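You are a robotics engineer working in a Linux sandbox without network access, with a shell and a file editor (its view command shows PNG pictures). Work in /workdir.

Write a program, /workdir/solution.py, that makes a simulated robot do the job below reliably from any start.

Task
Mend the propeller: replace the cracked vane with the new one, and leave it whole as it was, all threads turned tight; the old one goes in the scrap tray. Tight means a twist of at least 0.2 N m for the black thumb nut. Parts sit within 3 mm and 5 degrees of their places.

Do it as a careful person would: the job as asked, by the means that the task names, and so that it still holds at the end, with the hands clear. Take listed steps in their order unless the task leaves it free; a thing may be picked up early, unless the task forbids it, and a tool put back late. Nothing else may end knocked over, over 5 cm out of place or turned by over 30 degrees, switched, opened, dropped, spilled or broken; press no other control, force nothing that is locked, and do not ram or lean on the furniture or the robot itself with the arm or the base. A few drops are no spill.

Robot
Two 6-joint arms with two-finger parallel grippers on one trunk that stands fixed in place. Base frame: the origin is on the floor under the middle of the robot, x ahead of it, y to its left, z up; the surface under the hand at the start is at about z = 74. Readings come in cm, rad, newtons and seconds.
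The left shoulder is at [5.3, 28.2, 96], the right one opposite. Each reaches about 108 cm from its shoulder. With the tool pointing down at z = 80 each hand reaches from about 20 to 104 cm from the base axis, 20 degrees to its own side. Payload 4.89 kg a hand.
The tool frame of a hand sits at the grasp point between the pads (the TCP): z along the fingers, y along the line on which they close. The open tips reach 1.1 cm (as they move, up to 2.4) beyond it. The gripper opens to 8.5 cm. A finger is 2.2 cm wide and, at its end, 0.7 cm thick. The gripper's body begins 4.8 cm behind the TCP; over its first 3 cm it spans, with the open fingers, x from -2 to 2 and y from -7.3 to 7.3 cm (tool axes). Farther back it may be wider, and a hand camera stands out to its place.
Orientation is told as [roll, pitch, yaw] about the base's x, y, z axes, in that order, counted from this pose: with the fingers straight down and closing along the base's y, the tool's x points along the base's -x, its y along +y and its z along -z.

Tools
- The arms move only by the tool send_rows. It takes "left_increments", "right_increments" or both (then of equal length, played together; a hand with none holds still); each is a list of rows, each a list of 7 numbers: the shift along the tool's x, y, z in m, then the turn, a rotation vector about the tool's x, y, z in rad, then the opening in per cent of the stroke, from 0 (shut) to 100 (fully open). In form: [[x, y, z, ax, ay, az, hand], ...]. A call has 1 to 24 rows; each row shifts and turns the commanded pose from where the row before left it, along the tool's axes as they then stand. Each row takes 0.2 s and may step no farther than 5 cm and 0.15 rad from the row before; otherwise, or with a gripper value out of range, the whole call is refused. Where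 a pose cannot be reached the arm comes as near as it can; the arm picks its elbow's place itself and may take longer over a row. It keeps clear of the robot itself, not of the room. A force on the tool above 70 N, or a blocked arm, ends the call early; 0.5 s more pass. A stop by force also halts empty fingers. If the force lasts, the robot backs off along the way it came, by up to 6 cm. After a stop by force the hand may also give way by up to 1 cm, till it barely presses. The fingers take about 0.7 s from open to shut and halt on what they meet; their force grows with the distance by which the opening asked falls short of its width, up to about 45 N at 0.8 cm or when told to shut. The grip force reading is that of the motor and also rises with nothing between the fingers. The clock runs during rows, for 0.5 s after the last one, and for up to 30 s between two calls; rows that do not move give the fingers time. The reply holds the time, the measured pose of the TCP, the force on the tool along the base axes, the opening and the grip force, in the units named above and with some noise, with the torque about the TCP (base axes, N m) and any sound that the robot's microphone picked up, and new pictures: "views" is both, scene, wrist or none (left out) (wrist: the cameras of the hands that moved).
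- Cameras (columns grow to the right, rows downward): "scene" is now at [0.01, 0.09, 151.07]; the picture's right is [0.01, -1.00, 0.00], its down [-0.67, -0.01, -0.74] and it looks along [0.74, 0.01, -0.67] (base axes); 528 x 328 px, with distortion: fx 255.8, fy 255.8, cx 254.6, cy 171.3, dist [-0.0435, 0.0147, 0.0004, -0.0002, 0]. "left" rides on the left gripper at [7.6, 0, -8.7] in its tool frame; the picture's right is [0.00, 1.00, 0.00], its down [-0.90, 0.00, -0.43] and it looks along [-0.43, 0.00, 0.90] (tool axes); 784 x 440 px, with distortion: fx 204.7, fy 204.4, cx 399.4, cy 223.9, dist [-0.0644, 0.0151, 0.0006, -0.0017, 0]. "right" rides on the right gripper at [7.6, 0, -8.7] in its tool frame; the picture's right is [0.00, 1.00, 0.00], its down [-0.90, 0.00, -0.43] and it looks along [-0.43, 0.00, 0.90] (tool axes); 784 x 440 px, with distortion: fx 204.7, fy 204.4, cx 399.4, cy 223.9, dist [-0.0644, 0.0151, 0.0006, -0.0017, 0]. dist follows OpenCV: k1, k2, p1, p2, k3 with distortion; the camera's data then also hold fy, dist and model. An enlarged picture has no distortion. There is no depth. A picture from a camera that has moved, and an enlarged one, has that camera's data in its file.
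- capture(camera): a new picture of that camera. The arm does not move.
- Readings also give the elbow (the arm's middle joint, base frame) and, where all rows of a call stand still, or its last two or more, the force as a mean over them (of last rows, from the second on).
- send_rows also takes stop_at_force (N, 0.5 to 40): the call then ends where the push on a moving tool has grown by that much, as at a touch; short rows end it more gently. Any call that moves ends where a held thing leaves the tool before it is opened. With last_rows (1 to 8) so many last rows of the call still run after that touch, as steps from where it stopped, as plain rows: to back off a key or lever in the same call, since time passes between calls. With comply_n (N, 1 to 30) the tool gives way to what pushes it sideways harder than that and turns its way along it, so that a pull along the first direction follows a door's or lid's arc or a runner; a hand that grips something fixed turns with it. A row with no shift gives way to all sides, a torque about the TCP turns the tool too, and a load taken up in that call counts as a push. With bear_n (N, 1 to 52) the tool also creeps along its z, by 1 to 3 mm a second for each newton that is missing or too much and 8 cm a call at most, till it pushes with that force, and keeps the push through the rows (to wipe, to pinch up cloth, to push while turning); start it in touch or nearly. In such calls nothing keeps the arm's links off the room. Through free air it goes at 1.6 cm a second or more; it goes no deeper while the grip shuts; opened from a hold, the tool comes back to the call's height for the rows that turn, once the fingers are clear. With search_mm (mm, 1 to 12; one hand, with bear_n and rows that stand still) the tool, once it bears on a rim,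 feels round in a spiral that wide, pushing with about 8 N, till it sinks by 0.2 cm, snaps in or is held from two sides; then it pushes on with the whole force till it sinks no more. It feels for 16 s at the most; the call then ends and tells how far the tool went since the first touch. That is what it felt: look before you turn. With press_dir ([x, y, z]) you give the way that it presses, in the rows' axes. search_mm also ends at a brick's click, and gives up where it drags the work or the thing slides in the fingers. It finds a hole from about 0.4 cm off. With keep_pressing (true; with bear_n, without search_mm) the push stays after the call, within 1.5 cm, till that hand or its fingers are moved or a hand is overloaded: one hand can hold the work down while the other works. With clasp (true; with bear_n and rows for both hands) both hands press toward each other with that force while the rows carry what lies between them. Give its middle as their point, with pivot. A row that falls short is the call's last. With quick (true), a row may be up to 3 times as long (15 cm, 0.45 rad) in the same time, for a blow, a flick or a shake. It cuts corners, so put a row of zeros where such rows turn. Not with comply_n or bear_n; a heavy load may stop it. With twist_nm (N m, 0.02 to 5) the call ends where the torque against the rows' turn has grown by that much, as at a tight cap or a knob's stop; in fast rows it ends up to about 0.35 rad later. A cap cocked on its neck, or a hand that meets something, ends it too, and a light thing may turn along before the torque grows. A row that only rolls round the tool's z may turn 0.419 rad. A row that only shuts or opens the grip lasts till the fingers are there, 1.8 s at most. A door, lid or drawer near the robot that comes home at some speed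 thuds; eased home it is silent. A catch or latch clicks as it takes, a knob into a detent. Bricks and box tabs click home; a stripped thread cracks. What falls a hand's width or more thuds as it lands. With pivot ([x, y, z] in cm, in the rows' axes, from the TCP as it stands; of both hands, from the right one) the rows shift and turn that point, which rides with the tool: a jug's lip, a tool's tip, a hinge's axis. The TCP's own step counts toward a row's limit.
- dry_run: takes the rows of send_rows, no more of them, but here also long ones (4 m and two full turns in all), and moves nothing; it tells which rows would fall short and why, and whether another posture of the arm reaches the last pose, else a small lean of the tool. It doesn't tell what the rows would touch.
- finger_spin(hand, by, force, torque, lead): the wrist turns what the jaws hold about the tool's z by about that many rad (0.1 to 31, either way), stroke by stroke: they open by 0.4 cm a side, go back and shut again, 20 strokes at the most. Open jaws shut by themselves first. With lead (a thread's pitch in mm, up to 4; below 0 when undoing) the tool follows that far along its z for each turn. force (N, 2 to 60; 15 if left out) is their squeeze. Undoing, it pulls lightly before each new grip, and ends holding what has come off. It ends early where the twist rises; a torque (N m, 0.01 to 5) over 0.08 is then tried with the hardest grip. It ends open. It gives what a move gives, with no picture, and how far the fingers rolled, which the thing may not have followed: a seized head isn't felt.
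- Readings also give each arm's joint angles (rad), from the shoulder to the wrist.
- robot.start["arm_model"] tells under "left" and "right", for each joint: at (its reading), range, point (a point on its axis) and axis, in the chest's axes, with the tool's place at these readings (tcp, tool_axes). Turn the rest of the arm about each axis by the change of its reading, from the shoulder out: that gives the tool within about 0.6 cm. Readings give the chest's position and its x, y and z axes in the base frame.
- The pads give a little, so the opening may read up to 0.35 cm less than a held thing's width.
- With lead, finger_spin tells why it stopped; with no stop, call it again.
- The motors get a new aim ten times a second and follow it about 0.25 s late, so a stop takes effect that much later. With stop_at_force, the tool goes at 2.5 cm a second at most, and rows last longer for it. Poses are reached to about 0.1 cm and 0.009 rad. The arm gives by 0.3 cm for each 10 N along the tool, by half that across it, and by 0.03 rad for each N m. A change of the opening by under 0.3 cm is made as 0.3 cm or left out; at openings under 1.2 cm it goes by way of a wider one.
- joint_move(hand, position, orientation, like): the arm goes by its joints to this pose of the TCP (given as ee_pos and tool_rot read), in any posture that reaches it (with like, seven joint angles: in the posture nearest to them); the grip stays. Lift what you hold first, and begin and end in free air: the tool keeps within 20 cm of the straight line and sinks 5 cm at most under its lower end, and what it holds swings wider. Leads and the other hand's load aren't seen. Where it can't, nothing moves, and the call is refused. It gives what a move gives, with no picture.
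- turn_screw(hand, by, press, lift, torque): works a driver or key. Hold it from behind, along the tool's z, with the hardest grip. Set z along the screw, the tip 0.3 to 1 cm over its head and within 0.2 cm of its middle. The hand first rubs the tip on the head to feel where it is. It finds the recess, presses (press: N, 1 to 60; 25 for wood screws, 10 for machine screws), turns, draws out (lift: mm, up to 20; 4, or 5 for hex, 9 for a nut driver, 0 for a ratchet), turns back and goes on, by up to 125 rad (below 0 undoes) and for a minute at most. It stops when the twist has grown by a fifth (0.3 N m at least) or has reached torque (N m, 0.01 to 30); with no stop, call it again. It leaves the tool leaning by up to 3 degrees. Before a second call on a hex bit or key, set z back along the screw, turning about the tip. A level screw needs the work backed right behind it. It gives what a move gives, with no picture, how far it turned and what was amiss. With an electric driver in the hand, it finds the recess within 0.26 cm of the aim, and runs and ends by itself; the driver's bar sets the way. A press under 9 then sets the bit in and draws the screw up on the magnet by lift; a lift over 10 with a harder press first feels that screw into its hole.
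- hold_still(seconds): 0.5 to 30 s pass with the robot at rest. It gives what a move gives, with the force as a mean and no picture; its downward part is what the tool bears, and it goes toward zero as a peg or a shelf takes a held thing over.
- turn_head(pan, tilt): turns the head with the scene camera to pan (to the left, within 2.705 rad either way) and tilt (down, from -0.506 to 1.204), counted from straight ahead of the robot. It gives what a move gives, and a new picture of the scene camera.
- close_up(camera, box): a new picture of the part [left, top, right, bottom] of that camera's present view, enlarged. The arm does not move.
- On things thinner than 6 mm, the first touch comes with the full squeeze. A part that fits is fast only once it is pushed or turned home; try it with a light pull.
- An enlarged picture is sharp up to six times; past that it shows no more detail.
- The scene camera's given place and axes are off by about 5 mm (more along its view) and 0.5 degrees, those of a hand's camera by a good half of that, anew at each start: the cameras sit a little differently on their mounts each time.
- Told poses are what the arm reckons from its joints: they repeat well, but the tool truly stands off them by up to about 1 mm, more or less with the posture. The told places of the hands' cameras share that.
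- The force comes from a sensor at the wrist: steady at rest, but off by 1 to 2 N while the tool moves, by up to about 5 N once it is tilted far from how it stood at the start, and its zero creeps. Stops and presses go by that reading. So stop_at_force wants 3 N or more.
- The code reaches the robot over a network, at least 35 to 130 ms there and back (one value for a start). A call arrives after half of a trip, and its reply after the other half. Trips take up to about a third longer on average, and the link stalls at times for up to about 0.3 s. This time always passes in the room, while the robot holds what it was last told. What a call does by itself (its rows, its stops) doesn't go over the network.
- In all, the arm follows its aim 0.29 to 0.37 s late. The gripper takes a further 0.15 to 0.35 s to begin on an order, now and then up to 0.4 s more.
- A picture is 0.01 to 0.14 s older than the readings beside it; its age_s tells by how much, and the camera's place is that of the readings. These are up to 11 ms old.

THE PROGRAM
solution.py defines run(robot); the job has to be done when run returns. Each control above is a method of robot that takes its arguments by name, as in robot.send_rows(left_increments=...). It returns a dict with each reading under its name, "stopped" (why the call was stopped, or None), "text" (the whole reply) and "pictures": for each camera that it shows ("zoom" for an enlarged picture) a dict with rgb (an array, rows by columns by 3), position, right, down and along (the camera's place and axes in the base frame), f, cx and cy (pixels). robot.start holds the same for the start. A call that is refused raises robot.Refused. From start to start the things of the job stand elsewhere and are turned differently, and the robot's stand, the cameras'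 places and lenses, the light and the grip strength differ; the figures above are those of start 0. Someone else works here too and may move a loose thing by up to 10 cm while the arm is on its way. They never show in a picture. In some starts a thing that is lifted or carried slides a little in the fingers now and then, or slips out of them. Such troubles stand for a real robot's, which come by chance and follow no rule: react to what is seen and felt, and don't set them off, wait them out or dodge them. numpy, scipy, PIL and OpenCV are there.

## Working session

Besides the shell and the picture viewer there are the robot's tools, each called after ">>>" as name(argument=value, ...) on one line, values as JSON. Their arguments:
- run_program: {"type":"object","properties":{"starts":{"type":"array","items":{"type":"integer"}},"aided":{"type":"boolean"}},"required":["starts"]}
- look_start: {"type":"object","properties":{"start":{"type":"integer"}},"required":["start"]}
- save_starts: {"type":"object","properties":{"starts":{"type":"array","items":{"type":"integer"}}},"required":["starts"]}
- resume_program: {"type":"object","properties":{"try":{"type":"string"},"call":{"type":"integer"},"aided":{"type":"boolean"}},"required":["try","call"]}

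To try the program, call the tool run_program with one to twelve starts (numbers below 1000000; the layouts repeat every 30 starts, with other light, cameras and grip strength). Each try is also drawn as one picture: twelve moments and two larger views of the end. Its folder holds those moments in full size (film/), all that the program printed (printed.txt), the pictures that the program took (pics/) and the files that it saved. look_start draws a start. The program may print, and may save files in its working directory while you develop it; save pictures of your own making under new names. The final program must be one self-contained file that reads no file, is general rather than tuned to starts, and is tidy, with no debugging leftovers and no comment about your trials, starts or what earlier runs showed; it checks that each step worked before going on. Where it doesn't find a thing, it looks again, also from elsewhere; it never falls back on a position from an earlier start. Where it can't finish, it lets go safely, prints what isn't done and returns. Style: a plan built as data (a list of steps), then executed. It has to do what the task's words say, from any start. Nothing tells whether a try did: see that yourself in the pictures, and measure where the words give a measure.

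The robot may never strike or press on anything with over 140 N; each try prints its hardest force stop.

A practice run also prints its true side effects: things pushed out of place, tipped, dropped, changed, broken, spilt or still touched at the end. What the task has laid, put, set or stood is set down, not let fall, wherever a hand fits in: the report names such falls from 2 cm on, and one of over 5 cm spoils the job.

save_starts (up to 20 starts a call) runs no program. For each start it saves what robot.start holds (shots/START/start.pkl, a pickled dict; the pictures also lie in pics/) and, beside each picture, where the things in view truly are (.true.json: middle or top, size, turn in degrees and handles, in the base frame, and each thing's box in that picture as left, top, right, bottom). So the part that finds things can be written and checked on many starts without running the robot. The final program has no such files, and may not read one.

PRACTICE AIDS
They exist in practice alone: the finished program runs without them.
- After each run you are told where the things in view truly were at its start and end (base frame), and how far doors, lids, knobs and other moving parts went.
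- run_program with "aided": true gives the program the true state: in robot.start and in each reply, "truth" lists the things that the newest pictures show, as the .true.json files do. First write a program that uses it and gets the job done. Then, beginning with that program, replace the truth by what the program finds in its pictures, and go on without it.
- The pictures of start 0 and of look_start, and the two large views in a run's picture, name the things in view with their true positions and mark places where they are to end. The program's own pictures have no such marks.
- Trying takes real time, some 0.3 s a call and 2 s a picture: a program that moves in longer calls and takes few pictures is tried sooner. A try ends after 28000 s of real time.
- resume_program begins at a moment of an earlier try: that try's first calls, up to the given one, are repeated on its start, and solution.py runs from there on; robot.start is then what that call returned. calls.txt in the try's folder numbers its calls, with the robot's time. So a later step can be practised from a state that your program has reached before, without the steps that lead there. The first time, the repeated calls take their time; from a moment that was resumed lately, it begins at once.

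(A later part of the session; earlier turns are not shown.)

```bash
cd /workdir; cat src/d_things.py; sed -n 1,260p src/e_job.py
```

```text
# ---------------------------------------------------------------------- things

LEVEL = (1.0, 1.0, 0, 0, 0, 0.1)
HOLDER_FLOOR = 0.76
BOSS_GRIP = 3.3                 # from the plate's underside up to the tool
COLOURS = {"yellow": "yellow", "blade": "yellow", "grey": "grey", None: "grey", "red": "red",
           "black": "black", "bore": "black", "hole": "black"}
ROUND = np.radians(np.arange(0, 360, 15))


class Thing:
    """Something on the bench: how it looks, and where it was last seen."""

    name, radius, middle, spread, width = "", 5.0, (0, 0, 0), LEVEL, 0.0
    yaws, map_scale, fringe, least_share = (0.0,), 3.0, 0.3, 0.55

    def __init__(self, frame=None):
        self.pose = frame

    @property
    def centre(self):
        return apply(self.pose, self.middle)

    def points(self):
        return np.concatenate([part.points for part in self.parts()])

    def bodies(self):
        """The convex bodies that it is made of, where it now is: (points, colour)."""
        return [(apply(self.pose, part.points), COLOURS[part.ink]) for part in self.parts()]

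    def refine(self, view):
        """The fitted pose, if the view shows the thing about where it is expected."""
        result = fit([view], self.parts(), self.pose, self.spread, view.reaches)
        return result.pose if result.share > self.least_share and result.count > 30 else None

    def spotted(self, frame):
        """Take a rough place from a map."""
        self.pose = frame


class Loose(Thing):
    """Something that the hands carry.  It is astray from being gone for until it is seen where it belongs."""

    astray, colour, steepest, resting = False, "", 0.0, np.eye(4)
    least_room, footprint, elbow_room = 0.05, 0.0, 0.5

    def dropped(self, frame):
        """Expect the thing on the bench under this pose."""
        self.pose = pose(*place(frame)[:2], BENCH, heading(frame)) @ self.resting

    def lies_flat(self):
        frame = self.pose @ inverse(self.resting)
        return tilt(frame) < 0.15 and abs(apply(frame, apply(self.resting, self.middle))[2]
                                          - apply(self.resting, self.middle)[2] - BENCH) < 0.3

    def find(self, views, known, distance):
        """Poses near the last one, in any attitude, that agree with the colours in the views; the likeliest first."""
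        points = surface([part.points for part in self.parts() if COLOURS[part.ink] == self.colour], self.radius / 7)
        images = [novelty(view, self.colour, known) for view in views]
        guesses = guess_poses(views, images, points, self.centre, distance, self.steepest)
        return [frame for score, frame in guesses if score > max(0.1, guesses[0][0] - 0.2)]

    def fit_freely(self, views, start):
        middle = pose(*self.middle)
        parts = moved([part for part in self.parts() if part.ink not in ("bore", "hole")], inverse(middle))
        result = fit(views, parts, start @ middle, (0.5, 0.5, 0.5, 0.3, 0.3, 0.3))
        return result._replace(pose=result.pose @ inverse(middle))


class Propeller(Thing):
    """Its x runs along the vane that is to be changed."""

    name, radius, middle = "propeller", 7.5, (0, 0, HUB_TOP)
    yaws = np.radians(np.arange(0, 60, 4))

    def __init__(self):
        super().__init__()
        self.vanes, self.plate_on, self.clamped = set(range(6)), True, True
        self.first_stud, self.dragged = SIXTH / 2, False
        self.nut_rise = {k: 0.0 for k in range(3)}

    def seat(self):
        return pose(z=PLATE_SEAT + (0 if self.clamped else 0.07), yaw=self.first_stud)

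    def stud(self, k, z=0.0):
        return pose(yaw=self.first_stud) @ stud_pose(k, z)

    def stud_place(self, k):
        return place(self.pose @ self.stud(k))

    def parts(self):
        parts = [part for k in self.vanes
                 for part in moved(vane_parts(1.5), slot_pose(k, not self.clamped))]
        if self.plate_on:
            parts += moved(plate_parts(holes=False), self.seat())
        else:
            parts.append(Part(ring(HUB_RADIUS, HUB_TOP - 0.15), "grey", 0))
        for k in range(3):
            if k not in self.nut_rise:
                parts += moved([Part(cylinder(STUD_WIDTH / 2, HUB_TOP, STUD_TOP), None, 6)], self.stud(k))
            else:
                parts += moved(nut_parts(), self.stud(k, NUT_SEAT + self.nut_rise[k]))
        return parts

    def bodies(self):
        hub = cylinder(HUB_RADIUS, 0, PLATE_SEAT + PLATE_THICK if self.plate_on else HUB_TOP)
        return super().bodies() + [(apply(self.pose, hub), "grey")]

    def peaks(self):
        """What stands up from the hub: (place, radius, top)."""
        return [(self.centre, BOSS_WIDTH / 2, BENCH + PLATE_SEAT + BOSS_TOP)] + [
            (self.stud_place(k), NUT_WIDTH / 2, BENCH + NUT_SEAT + NUT_HEIGHT + self.nut_rise[k])
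            if k in self.nut_rise else (self.stud_place(k), 0.35, BENCH + STUD_TOP) for k in range(3)]

    def patches(self):
        blade = vane_parts()[-1].points
        return [(apply(slot_pose(k), blade), "yellow") for k in range(6)] + [(ring(HUB_RADIUS, 0), "grey")]

    def spotted(self, frame):
        sixths = 0 if self.pose is None else round(wrap(heading(self.pose) - heading(frame)) / SIXTH)
        self.pose = frame @ pose(yaw=sixths * SIXTH)


class Plate(Loose):
    name, radius, middle, width = "clamp plate", 6.5, (0, 0, PLATE_THICK), BOSS_WIDTH
    colour, steepest, footprint = "grey", 0.9, 6.0

    def parts(self):
        return plate_parts(holes=True)

    def points(self):
        return cylinder(HUB_RADIUS, 0, PLATE_THICK)

    def bodies(self):
        return super().bodies() + [(apply(self.pose, self.points()), "grey")]

    def grips(self):
        return [(self.pose @ tool([0, 0, BOSS_GRIP], yaw), BOSS_WIDTH) for yaw in ROUND]

    def patches(self):
        return [(ring(HUB_RADIUS, 0), "grey")]

    def refine(self, view):
        disc = fit([view], plate_parts(holes=False), self.pose, (1, 1, 0, 0, 0, 0), (0.8, 0.4, 0.2))
        if disc.share < 0.55:
            return None
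        angles = np.radians(np.arange(360))
        circle = view.project(apply(disc.pose, ring(STUD_CIRCLE, PLATE_THICK, 360)))[None]
        darkness = view.sample(view.ink("hole"), circle)[0]
        spots = gaussian_filter1d(darkness, 2.5, mode="wrap") - gaussian_filter1d(darkness, 10, mode="wrap")
        spots *= cv2.erode(view.sample(view.clear, circle), np.ones((1, 15), np.uint8))[0]
        start = disc.pose @ pose(yaw=angles[spots.reshape(3, 120).sum(0).argmax()])
        result = fit([view], self.parts(), start, LEVEL, (0.25, 0.12))
        return result.pose if result.share > 0.55 else None


class Nut(Loose):
    name, radius, middle, spread, width = "thumb nut", 3.5, (0, 0, 1.4), (1, 1, 0, 0, 0, 0), NUT_WIDTH
    map_scale, least_share = 5.0, 0.7
    colour, steepest, footprint, elbow_room = "black", math.pi, 3.8, 2.2

    def parts(self):
        return nut_parts()

    def grips(self):
        """Across the head, from above or aslant, or from end to end if it lies on its side."""
        axis, tips = self.pose[:3, 2], pose(z=0.6 - finger_length(NUT_WIDTH))
        along = bearing((0, 0), axis)
        yaws = ROUND if abs(axis[2]) > 0.96 else (along, along + math.pi)
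        grips = [(tool(apply(self.pose, [0, 0, 1.8]), yaw, lean) @ tips, NUT_WIDTH)
                 for yaw in yaws for lean in (-0.5, -0.25, 0, 0.3, 0.6)]
        if abs(axis[2]) < 0.4:
            grips += [(tool(apply(self.pose, [0, 0, NUT_HEIGHT / 2]), along + turn, lean) @ tips, NUT_HEIGHT)
                      for turn in (-math.pi / 2, math.pi / 2) for lean in (-0.3, 0, 0.3)]
        return grips

    def patches(self):
        return [(ring(1.2, 0), "black")]


class Vane(Loose):
    radius, middle, width = 6.0, (4.0, 0, 0.8), NECK_WIDTH
    yaws = np.radians(np.arange(0, 360, 6))
    colour, steepest, least_room, footprint, resting = "yellow", 1.7, -0.25, 7.0, LYING

    def __init__(self, name):
        super().__init__()
        self.name, self.socketed = name, True

    def parts(self):
        return vane_parts(1.5 if self.socketed else 0.0)

    def patches(self):
        return [(part.points, "yellow") for part in vane_parts()]

    def grips(self):
        """By the neck, with the camera toward either end, or by the root's flat faces if it lies on its edge."""
        neck, about = pinch(self.pose), pose(yaw=math.pi)
        faces = [self.pose @ pose(2.2, 0, ROOT_HEIGHT / 2, roll=side * math.pi / 2) @ tool([0, 0, 2.0], 0)
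                 for side in (-1, 1)]
        return [(hold @ turn, width) for turn in (np.eye(4), about)
                for hold, width in ((neck, NECK_WIDTH), (faces[0], ROOT_HEIGHT), (faces[1], ROOT_HEIGHT))]

    def refine(self, view):
        level = pose(*place(self.pose), heading(self.pose))
        attitude = inverse(level) @ self.pose
        result = fit([view], moved(self.parts(), attitude), level, LEVEL, view.reaches)
        return result.pose @ attitude if result.share > 0.55 and result.count > 30 else None

    def spotted(self, frame):
        if self.socketed and self.pose is not None and apart(place(frame), place(self.pose)) > 3:
            self.socketed, self.astray = False, True
        self.pose = frame @ (pose(z=HOLDER_FLOOR) @ SAGGING if self.socketed else LYING)

    def dropped(self, frame):
        self.socketed = False
        super().dropped(frame)


class Tray(Thing):
    name, radius, middle = "scrap tray", 13.0, (0, 0, TRAY_RIM / 2)
    yaws, map_scale, fringe = np.radians(np.arange(0, 180, 6)), 2.0, 1.5

    def parts(self):
        return tray_parts()

    def patches(self):
        return [(tray_parts()[0].points, "red")]

    def bodies(self):
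        x, y = TRAY_LENGTH / 2, TRAY_WIDTH / 2
        walls = [box((-x, x), (side * y, side * (y - 0.8)), (0, TRAY_RIM)) for side in (-1, 1)]
        walls += [box((side * x, side * (x - 0.8)), (-y, y), (0, TRAY_RIM)) for side in (-1, 1)]
        return [(apply(self.pose, body), "red") for body in walls + [box((-x, x), (-y, y), (0, TRAY_FLOOR))]]

    def refine(self, view):
        result = fit([view], self.parts(), self.pose, self.spread, (2.0, 1.0, 0.5))
        return result.pose if result.share > 0.55 and result.count > 20 else None

    def distance(self, points):
        """How far these points lie outside the tray in the plan view; negative inside it."""
        beyond = abs(apply(inverse(self.pose), points)[..., :2]) - [TRAY_LENGTH / 2, TRAY_WIDTH / 2]
        return np.linalg.norm(np.maximum(beyond, 0), axis=-1) + np.minimum(beyond.max(-1), 0)


# ------------------------------------------------------------------------- job

HOVER = BENCH + 9.2             # the fingertips clear everything on the propeller
OVER_STUDS = BENCH + STUD_TOP + 0.35
NUT_GRIP = NUT_HEIGHT + 1.62    # from the nut's foot up to the tool, the fingertips staying above the boss
NUT_GAP, BOSS_GAP, NECK_GAP, BLADE_GAP = 3.4, 3.9, 1.8, 7.0
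STROKE = 5.8
STROKE_RISE = THREAD_PITCH * STROKE / (2 * math.pi)
STEADY_LEAN = -0.56
NUTS = range(3)
TIGHT, LEAST_TIGHT = 0.33, 0.25     # N m, both well over the 0.2 that is asked


def bench_map(views):
    return Plan(views, (80, 0), (35, 75), BENCH, 2.0)


class Job:
    def __init__(self, robot):
        self.body = Body(robot)
        self.arms = (self.body.right, self.body.left)
        self.propeller, self.tray = Propeller(), Tray()
        self.new_vane, self.old_vane = Vane("new vane"), Vane("cracked vane")
        self.plate, self.loose_nuts = Plate(), []
        self.worker = self.helper = self.home = self.holder = self.bench = self.steadied = None
        self.scrapped = False

    # .................................................................. finding

    def spot(self, thing, views, near, distance, ground="green or blue"):
        """Look for the thing on a map made of the views; tell whether it is there."""
        if thing is not self.propeller and thing.pose is not None:
            for view in views:
                view.screen([grown(points, 0.5) for points, colour in self.surroundings(thing)
                             if colour not in ("red", "blue")])
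        plan = Plan(views, near, np.minimum(distance + 17, (40, 80)), BENCH + thing.middle[2] * 0.8, thing.map_scale)
        allowed = plan.within(near, distance) & (plan.within(self.arms[0].shoulder, 108)
                                                 | plan.within(self.arms[1].shoulder, 108))
        if thing is self.new_vane and thing.socketed and self.propeller.pose is not None:
            plan.hide(plan.within(self.propeller.centre, PROPELLER_RADIUS + 1.5))
        score, frame = plan.match(thing.patches(), thing.yaws, allowed, ground, thing.fringe)
        if score > 0.4:
            thing.spotted(frame)
        return score > 0.4

    def overview(self, arm, point, side=0.0):
        """A pose from which the camera looks down on the point and all around it."""
        outward = bearing(arm.shoulder, point)
        distance = min(apart(arm.shoulder, point) - 5, 88)
        where = apply(pose(*arm.shoulder[:2], BENCH + 22, outward), [distance, side, 0])
        return tool(where, outward, -0.3)

    def search(self, arm, thing):
        """Find a thing that is not where it was, from here and then from elsewhere."""
        near = thing.centre
        if self.spot(thing, [arm.view()], near, 14):
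            return
        for side, distance in ((0, 16), (-12, 25), (12, 35)):
            arm.lift(HOVER)
            arm.move(self.overview(arm, near, side))
            if self.spot(thing, [arm.view()], near, distance):
                return
        raise Trouble(f"the {thing.name} is nowhere to be seen")

    def sight(self, arm, thing):
        """Measure the thing from where the arm stands; tell whether it was about where expected."""
        frame = thing.refine(arm.look(thing.centre, thing.radius))
        if frame is not None:
            thing.pose = frame
        return frame is not None

    def approach(self, arm, thing, hover, gap=None):
        """Go to hover() and measure the thing from there, following it if it has been moved."""
        first = thing.pose
        self.make_way(arm)
        arm.asked_gap = gap or arm.asked_gap
        for _ in range(5):
            self.carry(arm, hover())
            if not self.sight(arm, thing):
                self.search(arm, thing)
            elif arm.miss(hover()) < 1.5:
                if thing is self.propeller and apart(place(first), place(thing.pose)) > 2.5:
                    self.home = thing.pose @ inverse(first) @ self.home
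                return
        raise Trouble(f"the {thing.name} could not be measured")

    def survey(self):
        start = self.body.robot.start["pictures"]
        views = [View(start[arm.side], screens=self.body.screens()) for arm in self.arms]
        missing = [self.propeller, self.tray, self.new_vane]
        for ahead, aside in ((80, 20), (88, 38), (72, 15)):
            for arm in self.arms:
                arm.move(tool([ahead, math.copysign(aside, arm.shoulder[1]), BENCH + 27], 0, -0.1))
            views += [arm.view() for arm in self.arms]
            missing = [thing for thing in missing if not self.spot(thing, views, (85, 0), 65)]
            if not missing:
                break
            views = views[-2:]
        if missing:
            raise Trouble("not found: " + ", ".join(thing.name for thing in missing))
        for thing in (self.tray, self.new_vane):
            frame = thing.refine(max(views, key=lambda view: view.sharpness(thing.centre)))
            thing.pose = thing.pose if frame is None else frame
        self.bench, self.holder = bench_map(views), pose(*place(self.new_vane.pose)[:2], BENCH, heading(self.new_vane.pose))
        self.worker = min(self.arms, key=lambda arm: apart(arm.shoulder, self.propeller.centre))
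        self.helper = self.body.other(self.worker)

    def retire(self, arm):
        """Take an empty hand up and out of the other's way."""
        side = math.copysign(1, arm.shoulder[1])
        aside = arm.upright([56, side * max(52.0, side * self.propeller.centre[1] + 38)], BENCH + 24)
        if arm.miss(aside) > 5:
            arm.lift(HOVER + 3)
            arm.move(aside)

    def make_way(self, arm):
        if self.steadied is None:
            self.retire(self.body.other(arm))

    def crack_shares(self, arm):
        shares = [None] * 6
        for side in (0, -10, 10):
            if None in shares:
                arm.move(self.overview(arm, self.propeller.centre, side))
            for k in range(6):
                if shares[k] is None:
                    vane = self.propeller.pose @ slot_pose(k)
                    shares[k] = crack_share(arm.look(apply(vane, [8, 0, 1]), 6), vane)
        if None in shares:
            raise Trouble("not every blade could be seen")
        return np.array(shares)

    def study_propeller(self):
        """Tell which way the nuts stand and which vane is cracked."""
        arm, propeller = self.worker, self.propeller
        self.make_way(arm)
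        arm.move(self.overview(arm, propeller.centre))
        view, trials = arm.look(propeller.centre, 11), []
        for propeller.first_stud in (SIXTH / 2, -SIXTH / 2):
            result = fit([view], propeller.parts(), propeller.pose, LEVEL, (1.2, 0.6, 0.3))
            trials.append((result.share, propeller.first_stud, result.pose))
        share, propeller.first_stud, frame = max(trials, key=lambda trial: trial[0])
        if share < 0.6:
            self.search(arm, propeller)
            raise Trouble("the propeller does not look as expected")
        propeller.pose = frame
        shares = self.crack_shares(arm)
        cracked = int(shares.argmax())
        if shares[cracked] < max(0.004, 3 * np.sort(shares)[-2]):
            raise Trouble("no single vane stands out as cracked")
        propeller.pose = self.home = frame @ pose(yaw=cracked * SIXTH)
        propeller.first_stud -= cracked * SIXTH

    def calibrate(self, role):
        """Learn how a hand's camera truly sits by viewing the propeller from several sides."""
        arm, propeller = getattr(self, role), self.propeller

        def vantage(turn, higher=0.0):
            short = max(0.0, apart(arm.shoulder, propeller.centre) - 88)
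            point = apply(pose(*propeller.centre, bearing(propeller.centre, arm.shoulder)), [short, 0, 0])
            return arm.upright(point, HOVER + higher + 0.3 * short, turn)

        self.approach(arm, propeller, lambda: vantage(-1.7), FULL_GAP)
        views = []
        for turn, higher in ((-1.7, 0), (0, 4), (1.7, 0)):
            arm.move(vantage(turn, higher))
            views.append(arm.look(propeller.centre, propeller.radius))
        result = fit(views, propeller.parts(), propeller.pose, LEVEL, (0.7, 0.35, 0.18, 0.1), calibrate=True)
        if result.share < 0.6:
            raise Trouble(f"the views of the {arm.side} camera do not agree")
        arm.correction, propeller.pose = result.correction, result.pose

    # ................................................................. carrying

    def free_spots(self, arm, radius, start):
        """Clear places on the bench for what the arm holds, the best first."""
        plan, now = self.bench, bench_map([arm.view()])
        top = np.pad(plan.colour["green"].astype(np.uint8), 40)
        top = cv2.morphologyEx(top, cv2.MORPH_CLOSE, np.ones((71, 71), np.uint8))[40:-40, 40:-40]
        bare = (plan.colour["green"] & (now.colour["green"] | ~now.seen)).astype(np.uint8)
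        bare = cv2.morphologyEx(bare, cv2.MORPH_CLOSE, np.ones((3, 3), np.uint8))
        room, inland = (cv2.distanceTransform(np.pad(mask, 1), cv2.DIST_L2, 5)[1:-1, 1:-1] / plan.scale
                        for mask in (bare, top))

        def distance(point):
            return np.hypot(plan.points[..., 0] - point[0], plan.points[..., 1] - point[1])

        others = [(self.propeller.centre, PROPELLER_RADIUS + 1)]
        lying = self.loose_nuts + ([] if self.propeller.plate_on else [self.plate])
        others += [(thing.centre, thing.radius - 1.3) for thing in lying if thing is not arm.cargo]
        room = np.min([room, self.tray.distance(plan.points)] + [distance(at) - size for at, size in others], 0)
        if self.steadied is not None:
            line = apply(inverse(self.steadied), plan.points)
            room = np.minimum(room, np.hypot(np.minimum(line[..., 0] - 13, 0), line[..., 1]) - 18)
        cost = distance(start) + 6 * np.maximum(0, radius + 2.5 - room) + 2 * np.maximum(0, radius + 6 - inland)
        cost[(room < radius) | (distance(arm.shoulder) > 98)] = np.inf
        while np.isfinite(cost.min()):
            spot = plan.points[np.unravel_index(cost.argmin(), cost.shape)].copy()
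            cost[distance(spot) < 2] = np.inf
            yield spot

    def headroom(self, points):
        """How far the points have to rise to clear whatever may stand under them."""
        shadow = cv2.convexHull(points[:, :2].astype(np.float32))
        tops = [top for at, radius, top in self.propeller.peaks()
                if cv2.pointPolygonTest(shadow, (float(at[0]), float(at[1])), True) > -radius - 1.0]
        return max([BENCH + TRAY_RIM] + tops) + 0.35 - points[:, 2].min()

    def carry(self, arm, goal):
        """Take the hand to the goal; what it holds is kept as low as the things in between allow."""
        if arm.cargo is None or apart(place(arm.pose), place(goal)) + 6 * abs(wrap(tool_yaw(goal) - arm.yaw)) < 1.5:
            arm.move(goal, step=1.5 if arm.cargo else 4.0)
            return
        points = np.r_[apply(arm.held, arm.cargo.points()), hand_bodies(arm.gap)[1], hand_bodies(arm.gap)[4]]
        arm.lift(arm.pose[2, 3] + self.headroom(apply(arm.pose, points)), step=0.4)
        poses = arm.path([goal], 1.5)
        heights = np.array([frame[2, 3] + self.headroom(apply(frame, points)) for frame in poses])
        heights[[0, -1]] = np.maximum(heights[[0, -1]], [poses[0][2, 3], goal[2, 3]])
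        index = np.arange(len(poses))
        heights = np.max(heights - 0.7 * np.maximum(abs(index[:, None] - index) - 1, 0), axis=1)
        arm.travel(poses[:1] + [at_height(frame, z) for frame, z in zip(poses, heights)])
        if arm.miss(goal) > 0.2:
            arm.move(goal, step=1.0)

    def set_down(self, arm, frame):
        """Lower what is held until it rests at about this pose, and let go."""
        thing, target = arm.cargo, arm.carrying(frame)
        self.carry(arm, raised(target, 0.8))
        if not arm.feel(raised(target, -0.8)):
            raise Trouble(f"nothing was felt under the {thing.name}")
        thing.dropped(arm.cargo_pose)
        arm.open(arm.gap + 1.5)
        arm.lift(HOVER)

    def taker(self, thing):
        """The arm that has to bring the thing to its place."""
        if isinstance(thing, Vane):
            goal = self.tray.centre if thing is self.old_vane else place(self.holder)
            return min(self.arms, key=lambda arm: apart(arm.shoulder, goal))
        return self.worker

    def within_reach(self, thing, frame):
        """Whether the thing's taker gets at it if it lies flat under this pose."""
        arm, flat = self.taker(thing), pose(*place(frame)[:2], BENCH, heading(frame))
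        hold = pinch(flat @ LYING) if isinstance(thing, Vane) else arm.upright(place(flat), BENCH + 4)
        return arm.reaches(hold, raised(hold, 10), spare=0.3)

    def park(self, arm):
        """Set what is held down on a free part of the bench, as nearly upright as the hand allows."""
        thing, taker = arm.cargo, self.taker(arm.cargo)
        for spot in self.free_spots(arm, thing.footprint, place(arm.pose)):
            if not taker.reaches(taker.upright(spot, HOVER + 8)):
                continue
            swing = arm.azimuth(spot) - arm.azimuth(place(arm.pose))
            for turn in sorted(wrap(ROUND), key=abs):
                frame = pose(yaw=arm.yaw + swing + turn) @ levelled(arm.held) @ arm.held
                points = apply(frame, thing.points())
                frame = pose(*(spot - [*(points.min(0) + points.max(0))[:2] / 2, points[:, 2].min()])) @ frame
```

```bash
cd /workdir; sed -n 260,640p src/e_job.py
```

```text
                frame = pose(*(spot - [*(points.min(0) + points.max(0))[:2] / 2, points[:, 2].min()])) @ frame
                hold = arm.carrying(frame)
                if arm.reaches(hold, raised(hold, 6), spare=0.15) and self.within_reach(thing, frame):
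                    return self.set_down(arm, frame)
        raise Trouble("there is no free place on the bench")

    # ............................................................ things astray

    def loose_things(self):
        plate = [] if self.propeller.plate_on else [self.plate]
        old_vane = [] if self.old_vane.socketed else [self.old_vane]
        new_vane = [] if self.scrapped and 0 in self.propeller.vanes else [self.new_vane]
        return plate + old_vane + new_vane + self.loose_nuts

    def surroundings(self, thing):
        """Everything else on the bench, as (points of a convex body, colour)."""
        others = [self.propeller, self.tray] + [other for other in self.loose_things() if not other.astray]
        holder = apply(self.holder, box((-1.0, 2.4), (-3.0, 3.0), (0, 2.2)))
        return [body for other in others if other is not thing for body in other.bodies()] + [(holder, "blue")]

    def obstacles(self, thing):
        near = [points for points, _ in self.surroundings(thing) if apart(points.mean(0), thing.centre) < 26]
        return surface(near + [box((0, 1), (0, 1), (0, 1))], 0.25)

    def views_round(self, arm, point, radius):
        """Slanting views of a point from three sides."""
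        views, sweep = [], math.copysign(1.9, wrap(arm.yaw - arm.azimuth(point)))
        arm.lift(HOVER + 2)
        for turn in (sweep, 0, -sweep):
            frame = tool([point[0], point[1], BENCH + 2], arm.azimuth(point) + turn, -0.2) @ pose(z=-9)
            arm.move(arm.drawn_in(frame), gap=FULL_GAP)
            views.append(arm.look(point, radius))
        return views

    def locate(self, arm, thing):
        """Measure where and how a thing lies that may have fallen, tipped or been moved."""
        self.make_way(arm)
        views = self.views_round(arm, thing.centre, 14)
        self.sight(arm, self.propeller)
        guesses = thing.find(views, self.surroundings(thing), 12)
        if guesses:
            thing.pose = guesses[0]
        else:
            self.search(arm, thing)
        views = self.views_round(arm, thing.centre, thing.radius + 1.5)
        fits = [thing.fit_freely(views, guess) for guess in thing.find(views, self.surroundings(thing), 2)[:10]]
        fits = [result for result in fits if apply(result.pose, thing.points())[:, 2].min() > BENCH - 0.4]
        best = max(fits, key=lambda result: result.share, default=None)
        if best is None or best.share < 0.4:
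            raise Trouble(f"how the {thing.name} lies could not be made out")
        thing.pose = best.pose

    def in_tray(self, vane):
        points = apply(vane.pose, vane.points())
        return self.tray.distance(points).max() < 0.5 and points[:, 2].max() < BENCH + TRAY_RIM + 1.5

    def lies_ready(self, thing):
        """Whether the thing lies flat, with room around it, where its taker gets at it."""
        outline = apply(thing.pose, surface([part.points for part in thing.parts()], 0.5))
        room = cKDTree(self.obstacles(thing)[:, :2]).query(outline[:, :2])[0].min()
        return thing.lies_flat() and room > thing.elbow_room and self.within_reach(thing, thing.pose)

    def best_grip(self, arm, thing, obstacles):
        """The (hold, width, room) with much room for the fingers that sets the thing most nearly upright."""
        options = []
        for hold, width in thing.grips():
            held = inverse(hold) @ thing.pose
            if np.allclose(levelled(inverse(hold))[2], hold[2] * [1, 1, 1, 0], atol=0.01):
                room = min(0.6, clearance(hold, width + 0.8, obstacles))
                cost = 3 * tilt(levelled(held) @ held) + tilt(hold @ FINGERS_DOWN) - 3 * room
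                options.append((cost + 0.1 * abs(wrap(tool_yaw(hold) - arm.yaw)), hold, width, room))
        for _, hold, width, room in sorted(options, key=lambda option: option[0]):
            if room > thing.least_room and arm.reaches(hold, hold @ pose(z=-4), raised(hold, 8), spare=0.1):
                return hold, width, room
        return None

    def slip_out(self, arm, obstacles):
        """Draw what is held out from under whatever reaches over it."""
        points = apply(arm.cargo_pose, arm.cargo.points())
        shadow = Delaunay(points[:, :2])
        over = obstacles[(shadow.find_simplex(obstacles[:, :2]) >= 0) & (obstacles[:, 2] > BENCH + 0.3)]
        if len(over) and points[:, 2].mean() < BENCH + 1.6:
            away = pose(yaw=bearing(over.mean(0), points.mean(0)))[:3, 0]
            pull = next(pull for pull in np.arange(0.5, 15, 0.5)
                        if np.all(shadow.find_simplex((over - pull * away)[:, :2]) < 0))
            arm.move(pose(*(pull + 0.3) * away + 0.08 * UP) @ arm.pose, step=0.3)

    def rescue(self, arm, thing):
        """Pick a thing up as it lies and park it; if the fingers have no room, draw the propeller off it."""
        obstacles = self.obstacles(thing)
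        grip = self.best_grip(arm, thing, obstacles)
        if grip is None:
            if apart(thing.centre, self.propeller.centre) > PROPELLER_RADIUS + 5:
                raise Trouble(f"the {thing.name} cannot be gripped where it lies")
            self.propeller.dragged = True
            return self.drag(2.5 * pose(yaw=bearing(thing.centre, self.propeller.centre))[:3, 0])
        hold, width, room = grip
        arm.move(at_height(hold @ pose(z=-4), max(HOVER + 2, hold[2, 3] + 4)), gap=width + 0.8)
        arm.move(hold @ pose(z=-4), hold @ pose(z=-2.2), step=1.0)
        arm.settle(hold @ pose(z=-2.2), 0.08)
        if arm.feel(hold, force=3.0) and arm.miss(hold) > 0.3:
            thing.least_room = min(room + 0.01, 0.5)
            raise Trouble(f"the fingers met something on their way to the {thing.name}")
        arm.grip(width)
        arm.take(thing)
        self.slip_out(arm, obstacles)
        arm.move(raised(arm.pose, 2.0), step=0.3)
        self.park(arm)

    def gather(self):
        """See to it that everything astray lies ready to be picked up again."""
        for thing in self.loose_things():
            for _ in range(6):
                if not thing.astray:
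                    break
                self.unsteady()
                arm = self.taker(thing)
                if not arm.reaches(arm.upright(thing.centre, HOVER + 4)):
                    arm = min(self.arms, key=lambda able: apart(able.shoulder, thing.centre))
                self.locate(arm, thing)
                if thing is self.old_vane and self.sight(arm, self.tray) and self.in_tray(thing):
                    self.scrapped, thing.astray = True, False
                elif self.lies_ready(thing):
                    thing.dropped(thing.pose)
                    thing.astray = False
                else:
                    self.rescue(arm, thing)
            if thing.astray:
                raise Trouble(f"the {thing.name} could not be laid ready")

    # ................................................................ steadying

    def radial_turn(self, k):
        """The turn of the working hand over stud k at which the fingers close along the plate's rim."""
        stud = self.propeller.stud_place(k)
        return wrap(2 * (bearing(self.propeller.centre, stud) - self.worker.azimuth(stud))) / 2

    def drag(self, shift, turn=0.0):
        """Slide the propeller over the bench by the stud, or its nut, that goes ahead."""
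        arm, propeller = self.worker, self.propeller
        self.unsteady()
        studs = [k for k in NUTS if arm.reaches(arm.upright(propeller.stud_place(k), HOVER + 1.0))]
        if not studs:
            raise Trouble("the propeller is out of reach")
        k = max(studs, key=lambda k: propeller.stud_place(k) @ shift)
        arm.lift(HOVER + 2)
        self.over_stud(k, self.radial_turn(k))
        rise = propeller.nut_rise.get(k)
        top = STUD_TOP if rise is None else NUT_SEAT + rise + NUT_HEIGHT
        hold = arm.upright(propeller.stud_place(k), BENCH + top + NUT_GRIP - NUT_HEIGHT, self.radial_turn(k))
        if arm.feel(hold, force=6, step=0.4):
            raise Trouble(f"a finger came down on something at stud {k + 1}")
        arm.grip(STUD_WIDTH if rise is None else NUT_WIDTH, slack=0.4)
        self.slide_hub(pose(*shift) @ propeller.pose @ pose(yaw=0.0 if rise is None else turn))
        arm.open(NUT_GAP)
        arm.lift(HOVER)
        self.over_stud(k, self.radial_turn(k))

    def draw_nearer(self):
        """Slide the propeller toward the working arm if a nut lies at the end of its reach."""
        arm, propeller = self.worker, self.propeller
        for _ in range(4):
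            studs = [propeller.stud_place(k) for k in NUTS]
            if all(arm.reaches(arm.upright(stud, HOVER + 1.0)) for stud in studs):
                return
            pull = max(apart(arm.shoulder, stud) for stud in studs) - 89.8
            shift = pull * pose(yaw=bearing(propeller.centre, arm.shoulder))[:3, 0]
            self.drag(shift)
            self.home = pose(*shift) @ self.home
        raise Trouble("the far nut stays out of reach")

    def bring_home(self):
        """Slide the propeller back if the work has shifted it."""
        for _ in range(4):
            shift = place(self.home) - place(self.propeller.pose)
            turn = wrap(heading(self.home) - heading(self.propeller.pose))
            if np.linalg.norm(shift) < 1.3 and (abs(turn) < 0.25 or len(self.propeller.nut_rise) < 3):
                return
            self.drag(shift, turn)
        raise Trouble("the propeller could not be slid back")

    def steady(self):
        """Put the helping hand's fingers astride a blade, so that the propeller cannot spin."""
        arm, propeller = self.helper, self.propeller
        self.unsteady()
        choices = []
        for k in range(6):
            line = propeller.pose @ pose(yaw=k * SIXTH)
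            height = finger_length(BLADE_GAP) * math.cos(STEADY_LEAN) - 1.1 * math.sin(STEADY_LEAN)
            hold = tool(apply(line, [13.3, 0, height]), heading(line) + math.pi, STEADY_LEAN)
            turn = wrap(heading(line) - bearing(propeller.centre, arm.shoulder))
            cost = abs(turn + math.copysign(0.2, arm.shoulder[1])) + 0.5 * (k == 0)
            under = apply(line, [[13.3, -4, 0], [13.3, 4, 0], [24, 0, 0], [27, 0, 0]])
            cost += 1.0 * (self.tray.distance(under).min() < 3.5)
            if abs(turn) < 1.4 and arm.reaches(hold, raised(hold, 7)):
                choices.append((cost, line, hold))
        if not choices:
            raise Trouble("the helping hand reaches no blade")
        _, line, hold = min(choices, key=lambda choice: choice[0])
        arm.move(raised(hold, 9), raised(hold, 4.5), gap=BLADE_GAP)
        arm.settle(raised(hold, 4.5), 0.12)
        arm.feel(raised(hold, -0.3), step=0.2)
        self.steadied = line
        if arm.pose[2, 3] > hold[2, 3] + 0.4:
            self.unsteady()
            self.over_stud(0, 0.0)
            raise Trouble("the helping hand did not get astride the blade")

    def unsteady(self):
        if self.steadied is not None:
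            self.steadied = None
            self.helper.lift(BENCH + 11, step=1.0)
            self.retire(self.helper)

    def keep_steady(self):
        """Renew the helping hand's hold if the propeller is no longer in it."""
        if self.steadied is not None:
            blades = [apply(self.propeller.pose @ pose(yaw=k * SIXTH), [13.3, 0, 0]) for k in range(6)]
            if min(apart(blade, apply(self.steadied, [13.3, 0, 0])) for blade in blades) < 2.0:
                return False
        self.steady()
        return True

    # ..................................................................... nuts

    def nut_hold(self, k, turn):
        propeller = self.propeller
        foot = BENCH + NUT_SEAT + max(0.0, propeller.nut_rise[k])
        return self.worker.upright(propeller.stud_place(k), foot + NUT_GRIP, turn)

    def over_stud(self, k, turn):
        arm, propeller = self.worker, self.propeller
        self.approach(arm, propeller, lambda: arm.upright(propeller.stud_place(k), HOVER, turn), NUT_GAP)

    def measure_nut(self, k):
        """How far nut k stands above its seat; None if there is no nut on that stud."""
        propeller = self.propeller
        seat = propeller.pose @ propeller.stud(k, NUT_SEAT)
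        view = self.worker.look(apply(seat, [0, 0, 1.5]), 3.0)
        result = fit([view], nut_parts(), raised(seat, propeller.nut_rise.get(k, THREAD_LENGTH)), (0.03, 0.03, 1, 0, 0, 0))
        return result.pose[2, 3] - seat[2, 3] if result.share > 0.55 else None

    def take_hold_of_nut(self, k, turn):
        """Bring the open fingers down round nut k, the propeller being held."""
        self.over_stud(k, turn)
        if self.keep_steady():
            self.over_stud(k, turn)
        rise = self.measure_nut(k)
        if rise is None:
            raise Trouble(f"there is no nut on stud {k + 1}")
        self.propeller.nut_rise[k] = rise
        hold = self.nut_hold(k, turn)
        self.worker.settle(raised(hold, 1.5), 0.08)
        if self.worker.feel(hold, force=6, step=0.4):
            raise Trouble("a finger came down on the nut")
        self.worker.settle(hold, 0.08, tries=3)

    def stroke(self, direction, rise, **options):
        arm = self.worker
        stopped = arm.roll(direction * min(STROKE, arm.room_to_roll(direction)), 0.0, rise, **options)
        if abs(arm.gap - NUT_WIDTH) > 0.3:
            raise Trouble("the nut is not between the fingers")
        return stopped

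    def wind_back(self, k, direction):
        arm = self.worker
        rise = self.nut_hold(k, 0.0)[2, 3] - arm.pose[2, 3]
        arm.roll(-direction * arm.room_to_roll(-direction), NUT_GAP, float(np.clip(rise, -0.25, 0.25)))

    def take_off_nut(self, k):
        arm, propeller = self.worker, self.propeller
        if k not in propeller.nut_rise:
            return
        self.take_hold_of_nut(k, -STROKE / 2)
        empty = arm.load()
        for _ in range(14):
            self.stroke(-1, 0.4 * STROKE_RISE)
            propeller.nut_rise[k] += STROKE_RISE
            if propeller.nut_rise[k] > THREAD_LENGTH + 0.02:
                propeller.nut_rise[k] = THREAD_LENGTH
                low = arm.pose
                arm.move(raised(low, 0.45), step=0.15)
                if arm.load() - empty < 1.5:
                    break
                arm.move(low, step=0.15)
            self.wind_back(k, -1)
        else:
            raise Trouble(f"nut {k + 1} does not come off its thread")
        del propeller.nut_rise[k]
        propeller.clamped = bool(propeller.nut_rise)
        nut = Nut(pose(*place(raised(arm.pose, -NUT_GRIP)), arm.yaw))
        self.loose_nuts.append(nut)
        arm.take(nut)
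        self.park(arm)
        self.approach(arm, nut, lambda: arm.upright(nut.centre, HOVER, 2.0))
        nut.astray = False

    def pick_nut(self, nut, turn):
        arm, nut.astray = self.worker, True
        self.approach(arm, nut, lambda: arm.upright(nut.centre, HOVER - 1.5, turn), NUT_GAP + 0.4)
        hold = arm.upright(nut.centre, BENCH + NUT_GRIP - 0.15, turn)
        arm.move(raised(hold, 1.5))
        arm.settle(raised(hold, 1.5), 0.06)
        if arm.feel(hold, force=6, step=0.4):
            raise Trouble("a finger came down on the nut")
        arm.grip(NUT_WIDTH)
        nut.pose = pose(*place(arm.pose)[:2], BENCH, arm.yaw)
        arm.take(nut)

    def gauge_nut(self):
        """See how the held nut sits in the fingers."""
        arm, middle = self.worker, pose(z=1.8)
        view = arm.look(apply(arm.cargo_pose, [0, 0, 1.2]), 2.5, at_cargo=True)
        result = fit([view], moved(nut_parts(), inverse(middle)), arm.cargo_pose @ middle,
                     (0.3, 0.02, 0.15, 0.005, 0.04, 0), (0.6, 0.3, 0.12))
        if result.share < 0.55:
            raise Trouble("the nut does not sit in the fingers as it should")
        arm.held = inverse(arm.pose) @ result.pose @ inverse(middle)

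    def work_in(self, arm, target, slack, search):
        """Lower a held part over the studs to the target, feeling round for them if it meets their tops."""
        arm.feel(raised(target, -0.1), step=0.12)
        for _ in range(2):
            if arm.pose[2, 3] > target[2, 3] + slack:
                arm.send([STILL] * 3, bear_n=6, search_mm=search)
        return arm.pose[2, 3] < target[2, 3] + slack

    def put_on_nut(self, k):
        arm, propeller = self.worker, self.propeller
        if k in propeller.nut_rise:
            return
        nut = min(self.loose_nuts, key=lambda loose: apart(loose.centre, propeller.centre))
        stud = propeller.stud_place(k)
        turn = float(np.clip(wrap(bearing(propeller.centre, stud) - arm.azimuth(stud)), -2.4, 2.4))

        def over(z):
            return arm.carrying(pose(*propeller.stud_place(k)[:2], z, arm.azimuth(stud) + turn))

        self.pick_nut(nut, turn)
        self.approach(arm, propeller, lambda: over(OVER_STUDS + 0.1))
        self.gauge_nut()
        arm.settle(over(OVER_STUDS), 0.05)
        if not self.work_in(arm, over(BENCH + NUT_SEAT + THREAD_LENGTH), 0.35, 4):
            raise Trouble(f"the nut did not go onto stud {k + 1}")
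        nut.pose = arm.cargo_pose
        arm.open(NUT_GAP)
        arm.lift(HOVER)
        self.sight(arm, propeller)
        rise = self.measure_nut(k)
        if rise is None or rise > THREAD_LENGTH + 0.4:
            raise Trouble(f"the nut does not sit on stud {k + 1}")
        self.loose_nuts.remove(nut)
        propeller.nut_rise[k] = THREAD_LENGTH

    def run_down_nut(self, k):
        """Spin nut k down until it meets the plate."""
        propeller = self.propeller
        for _ in range(3):
            self.take_hold_of_nut(k, STROKE / 2)
            for _ in range(math.ceil(propeller.nut_rise[k] / STROKE_RISE) + 2):
                stopped = self.stroke(1, -STROKE_RISE, twist_nm=0.12)
                propeller.nut_rise[k] = max(0.0, propeller.nut_rise[k] - STROKE_RISE)
                if stopped:
                    break
                self.wind_back(k, 1)
            self.worker.open(NUT_GAP)
            self.worker.lift(HOVER)
            propeller.clamped = True
            self.sight(self.worker, propeller)
            rise = self.measure_nut(k)
            if stopped and rise is not None and rise < 0.2:
                return
        raise Trouble(f"nut {k + 1} does not run down to the plate")

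    def tighten_nut(self, k):
        """Turn nut k in small steps until the wrist feels the twist that is wanted."""
        arm = self.worker
        self.take_hold_of_nut(k, 2.4)
        zero = []
        for _ in range(3):
            self.body.call("hold_still", seconds=0.5)
```

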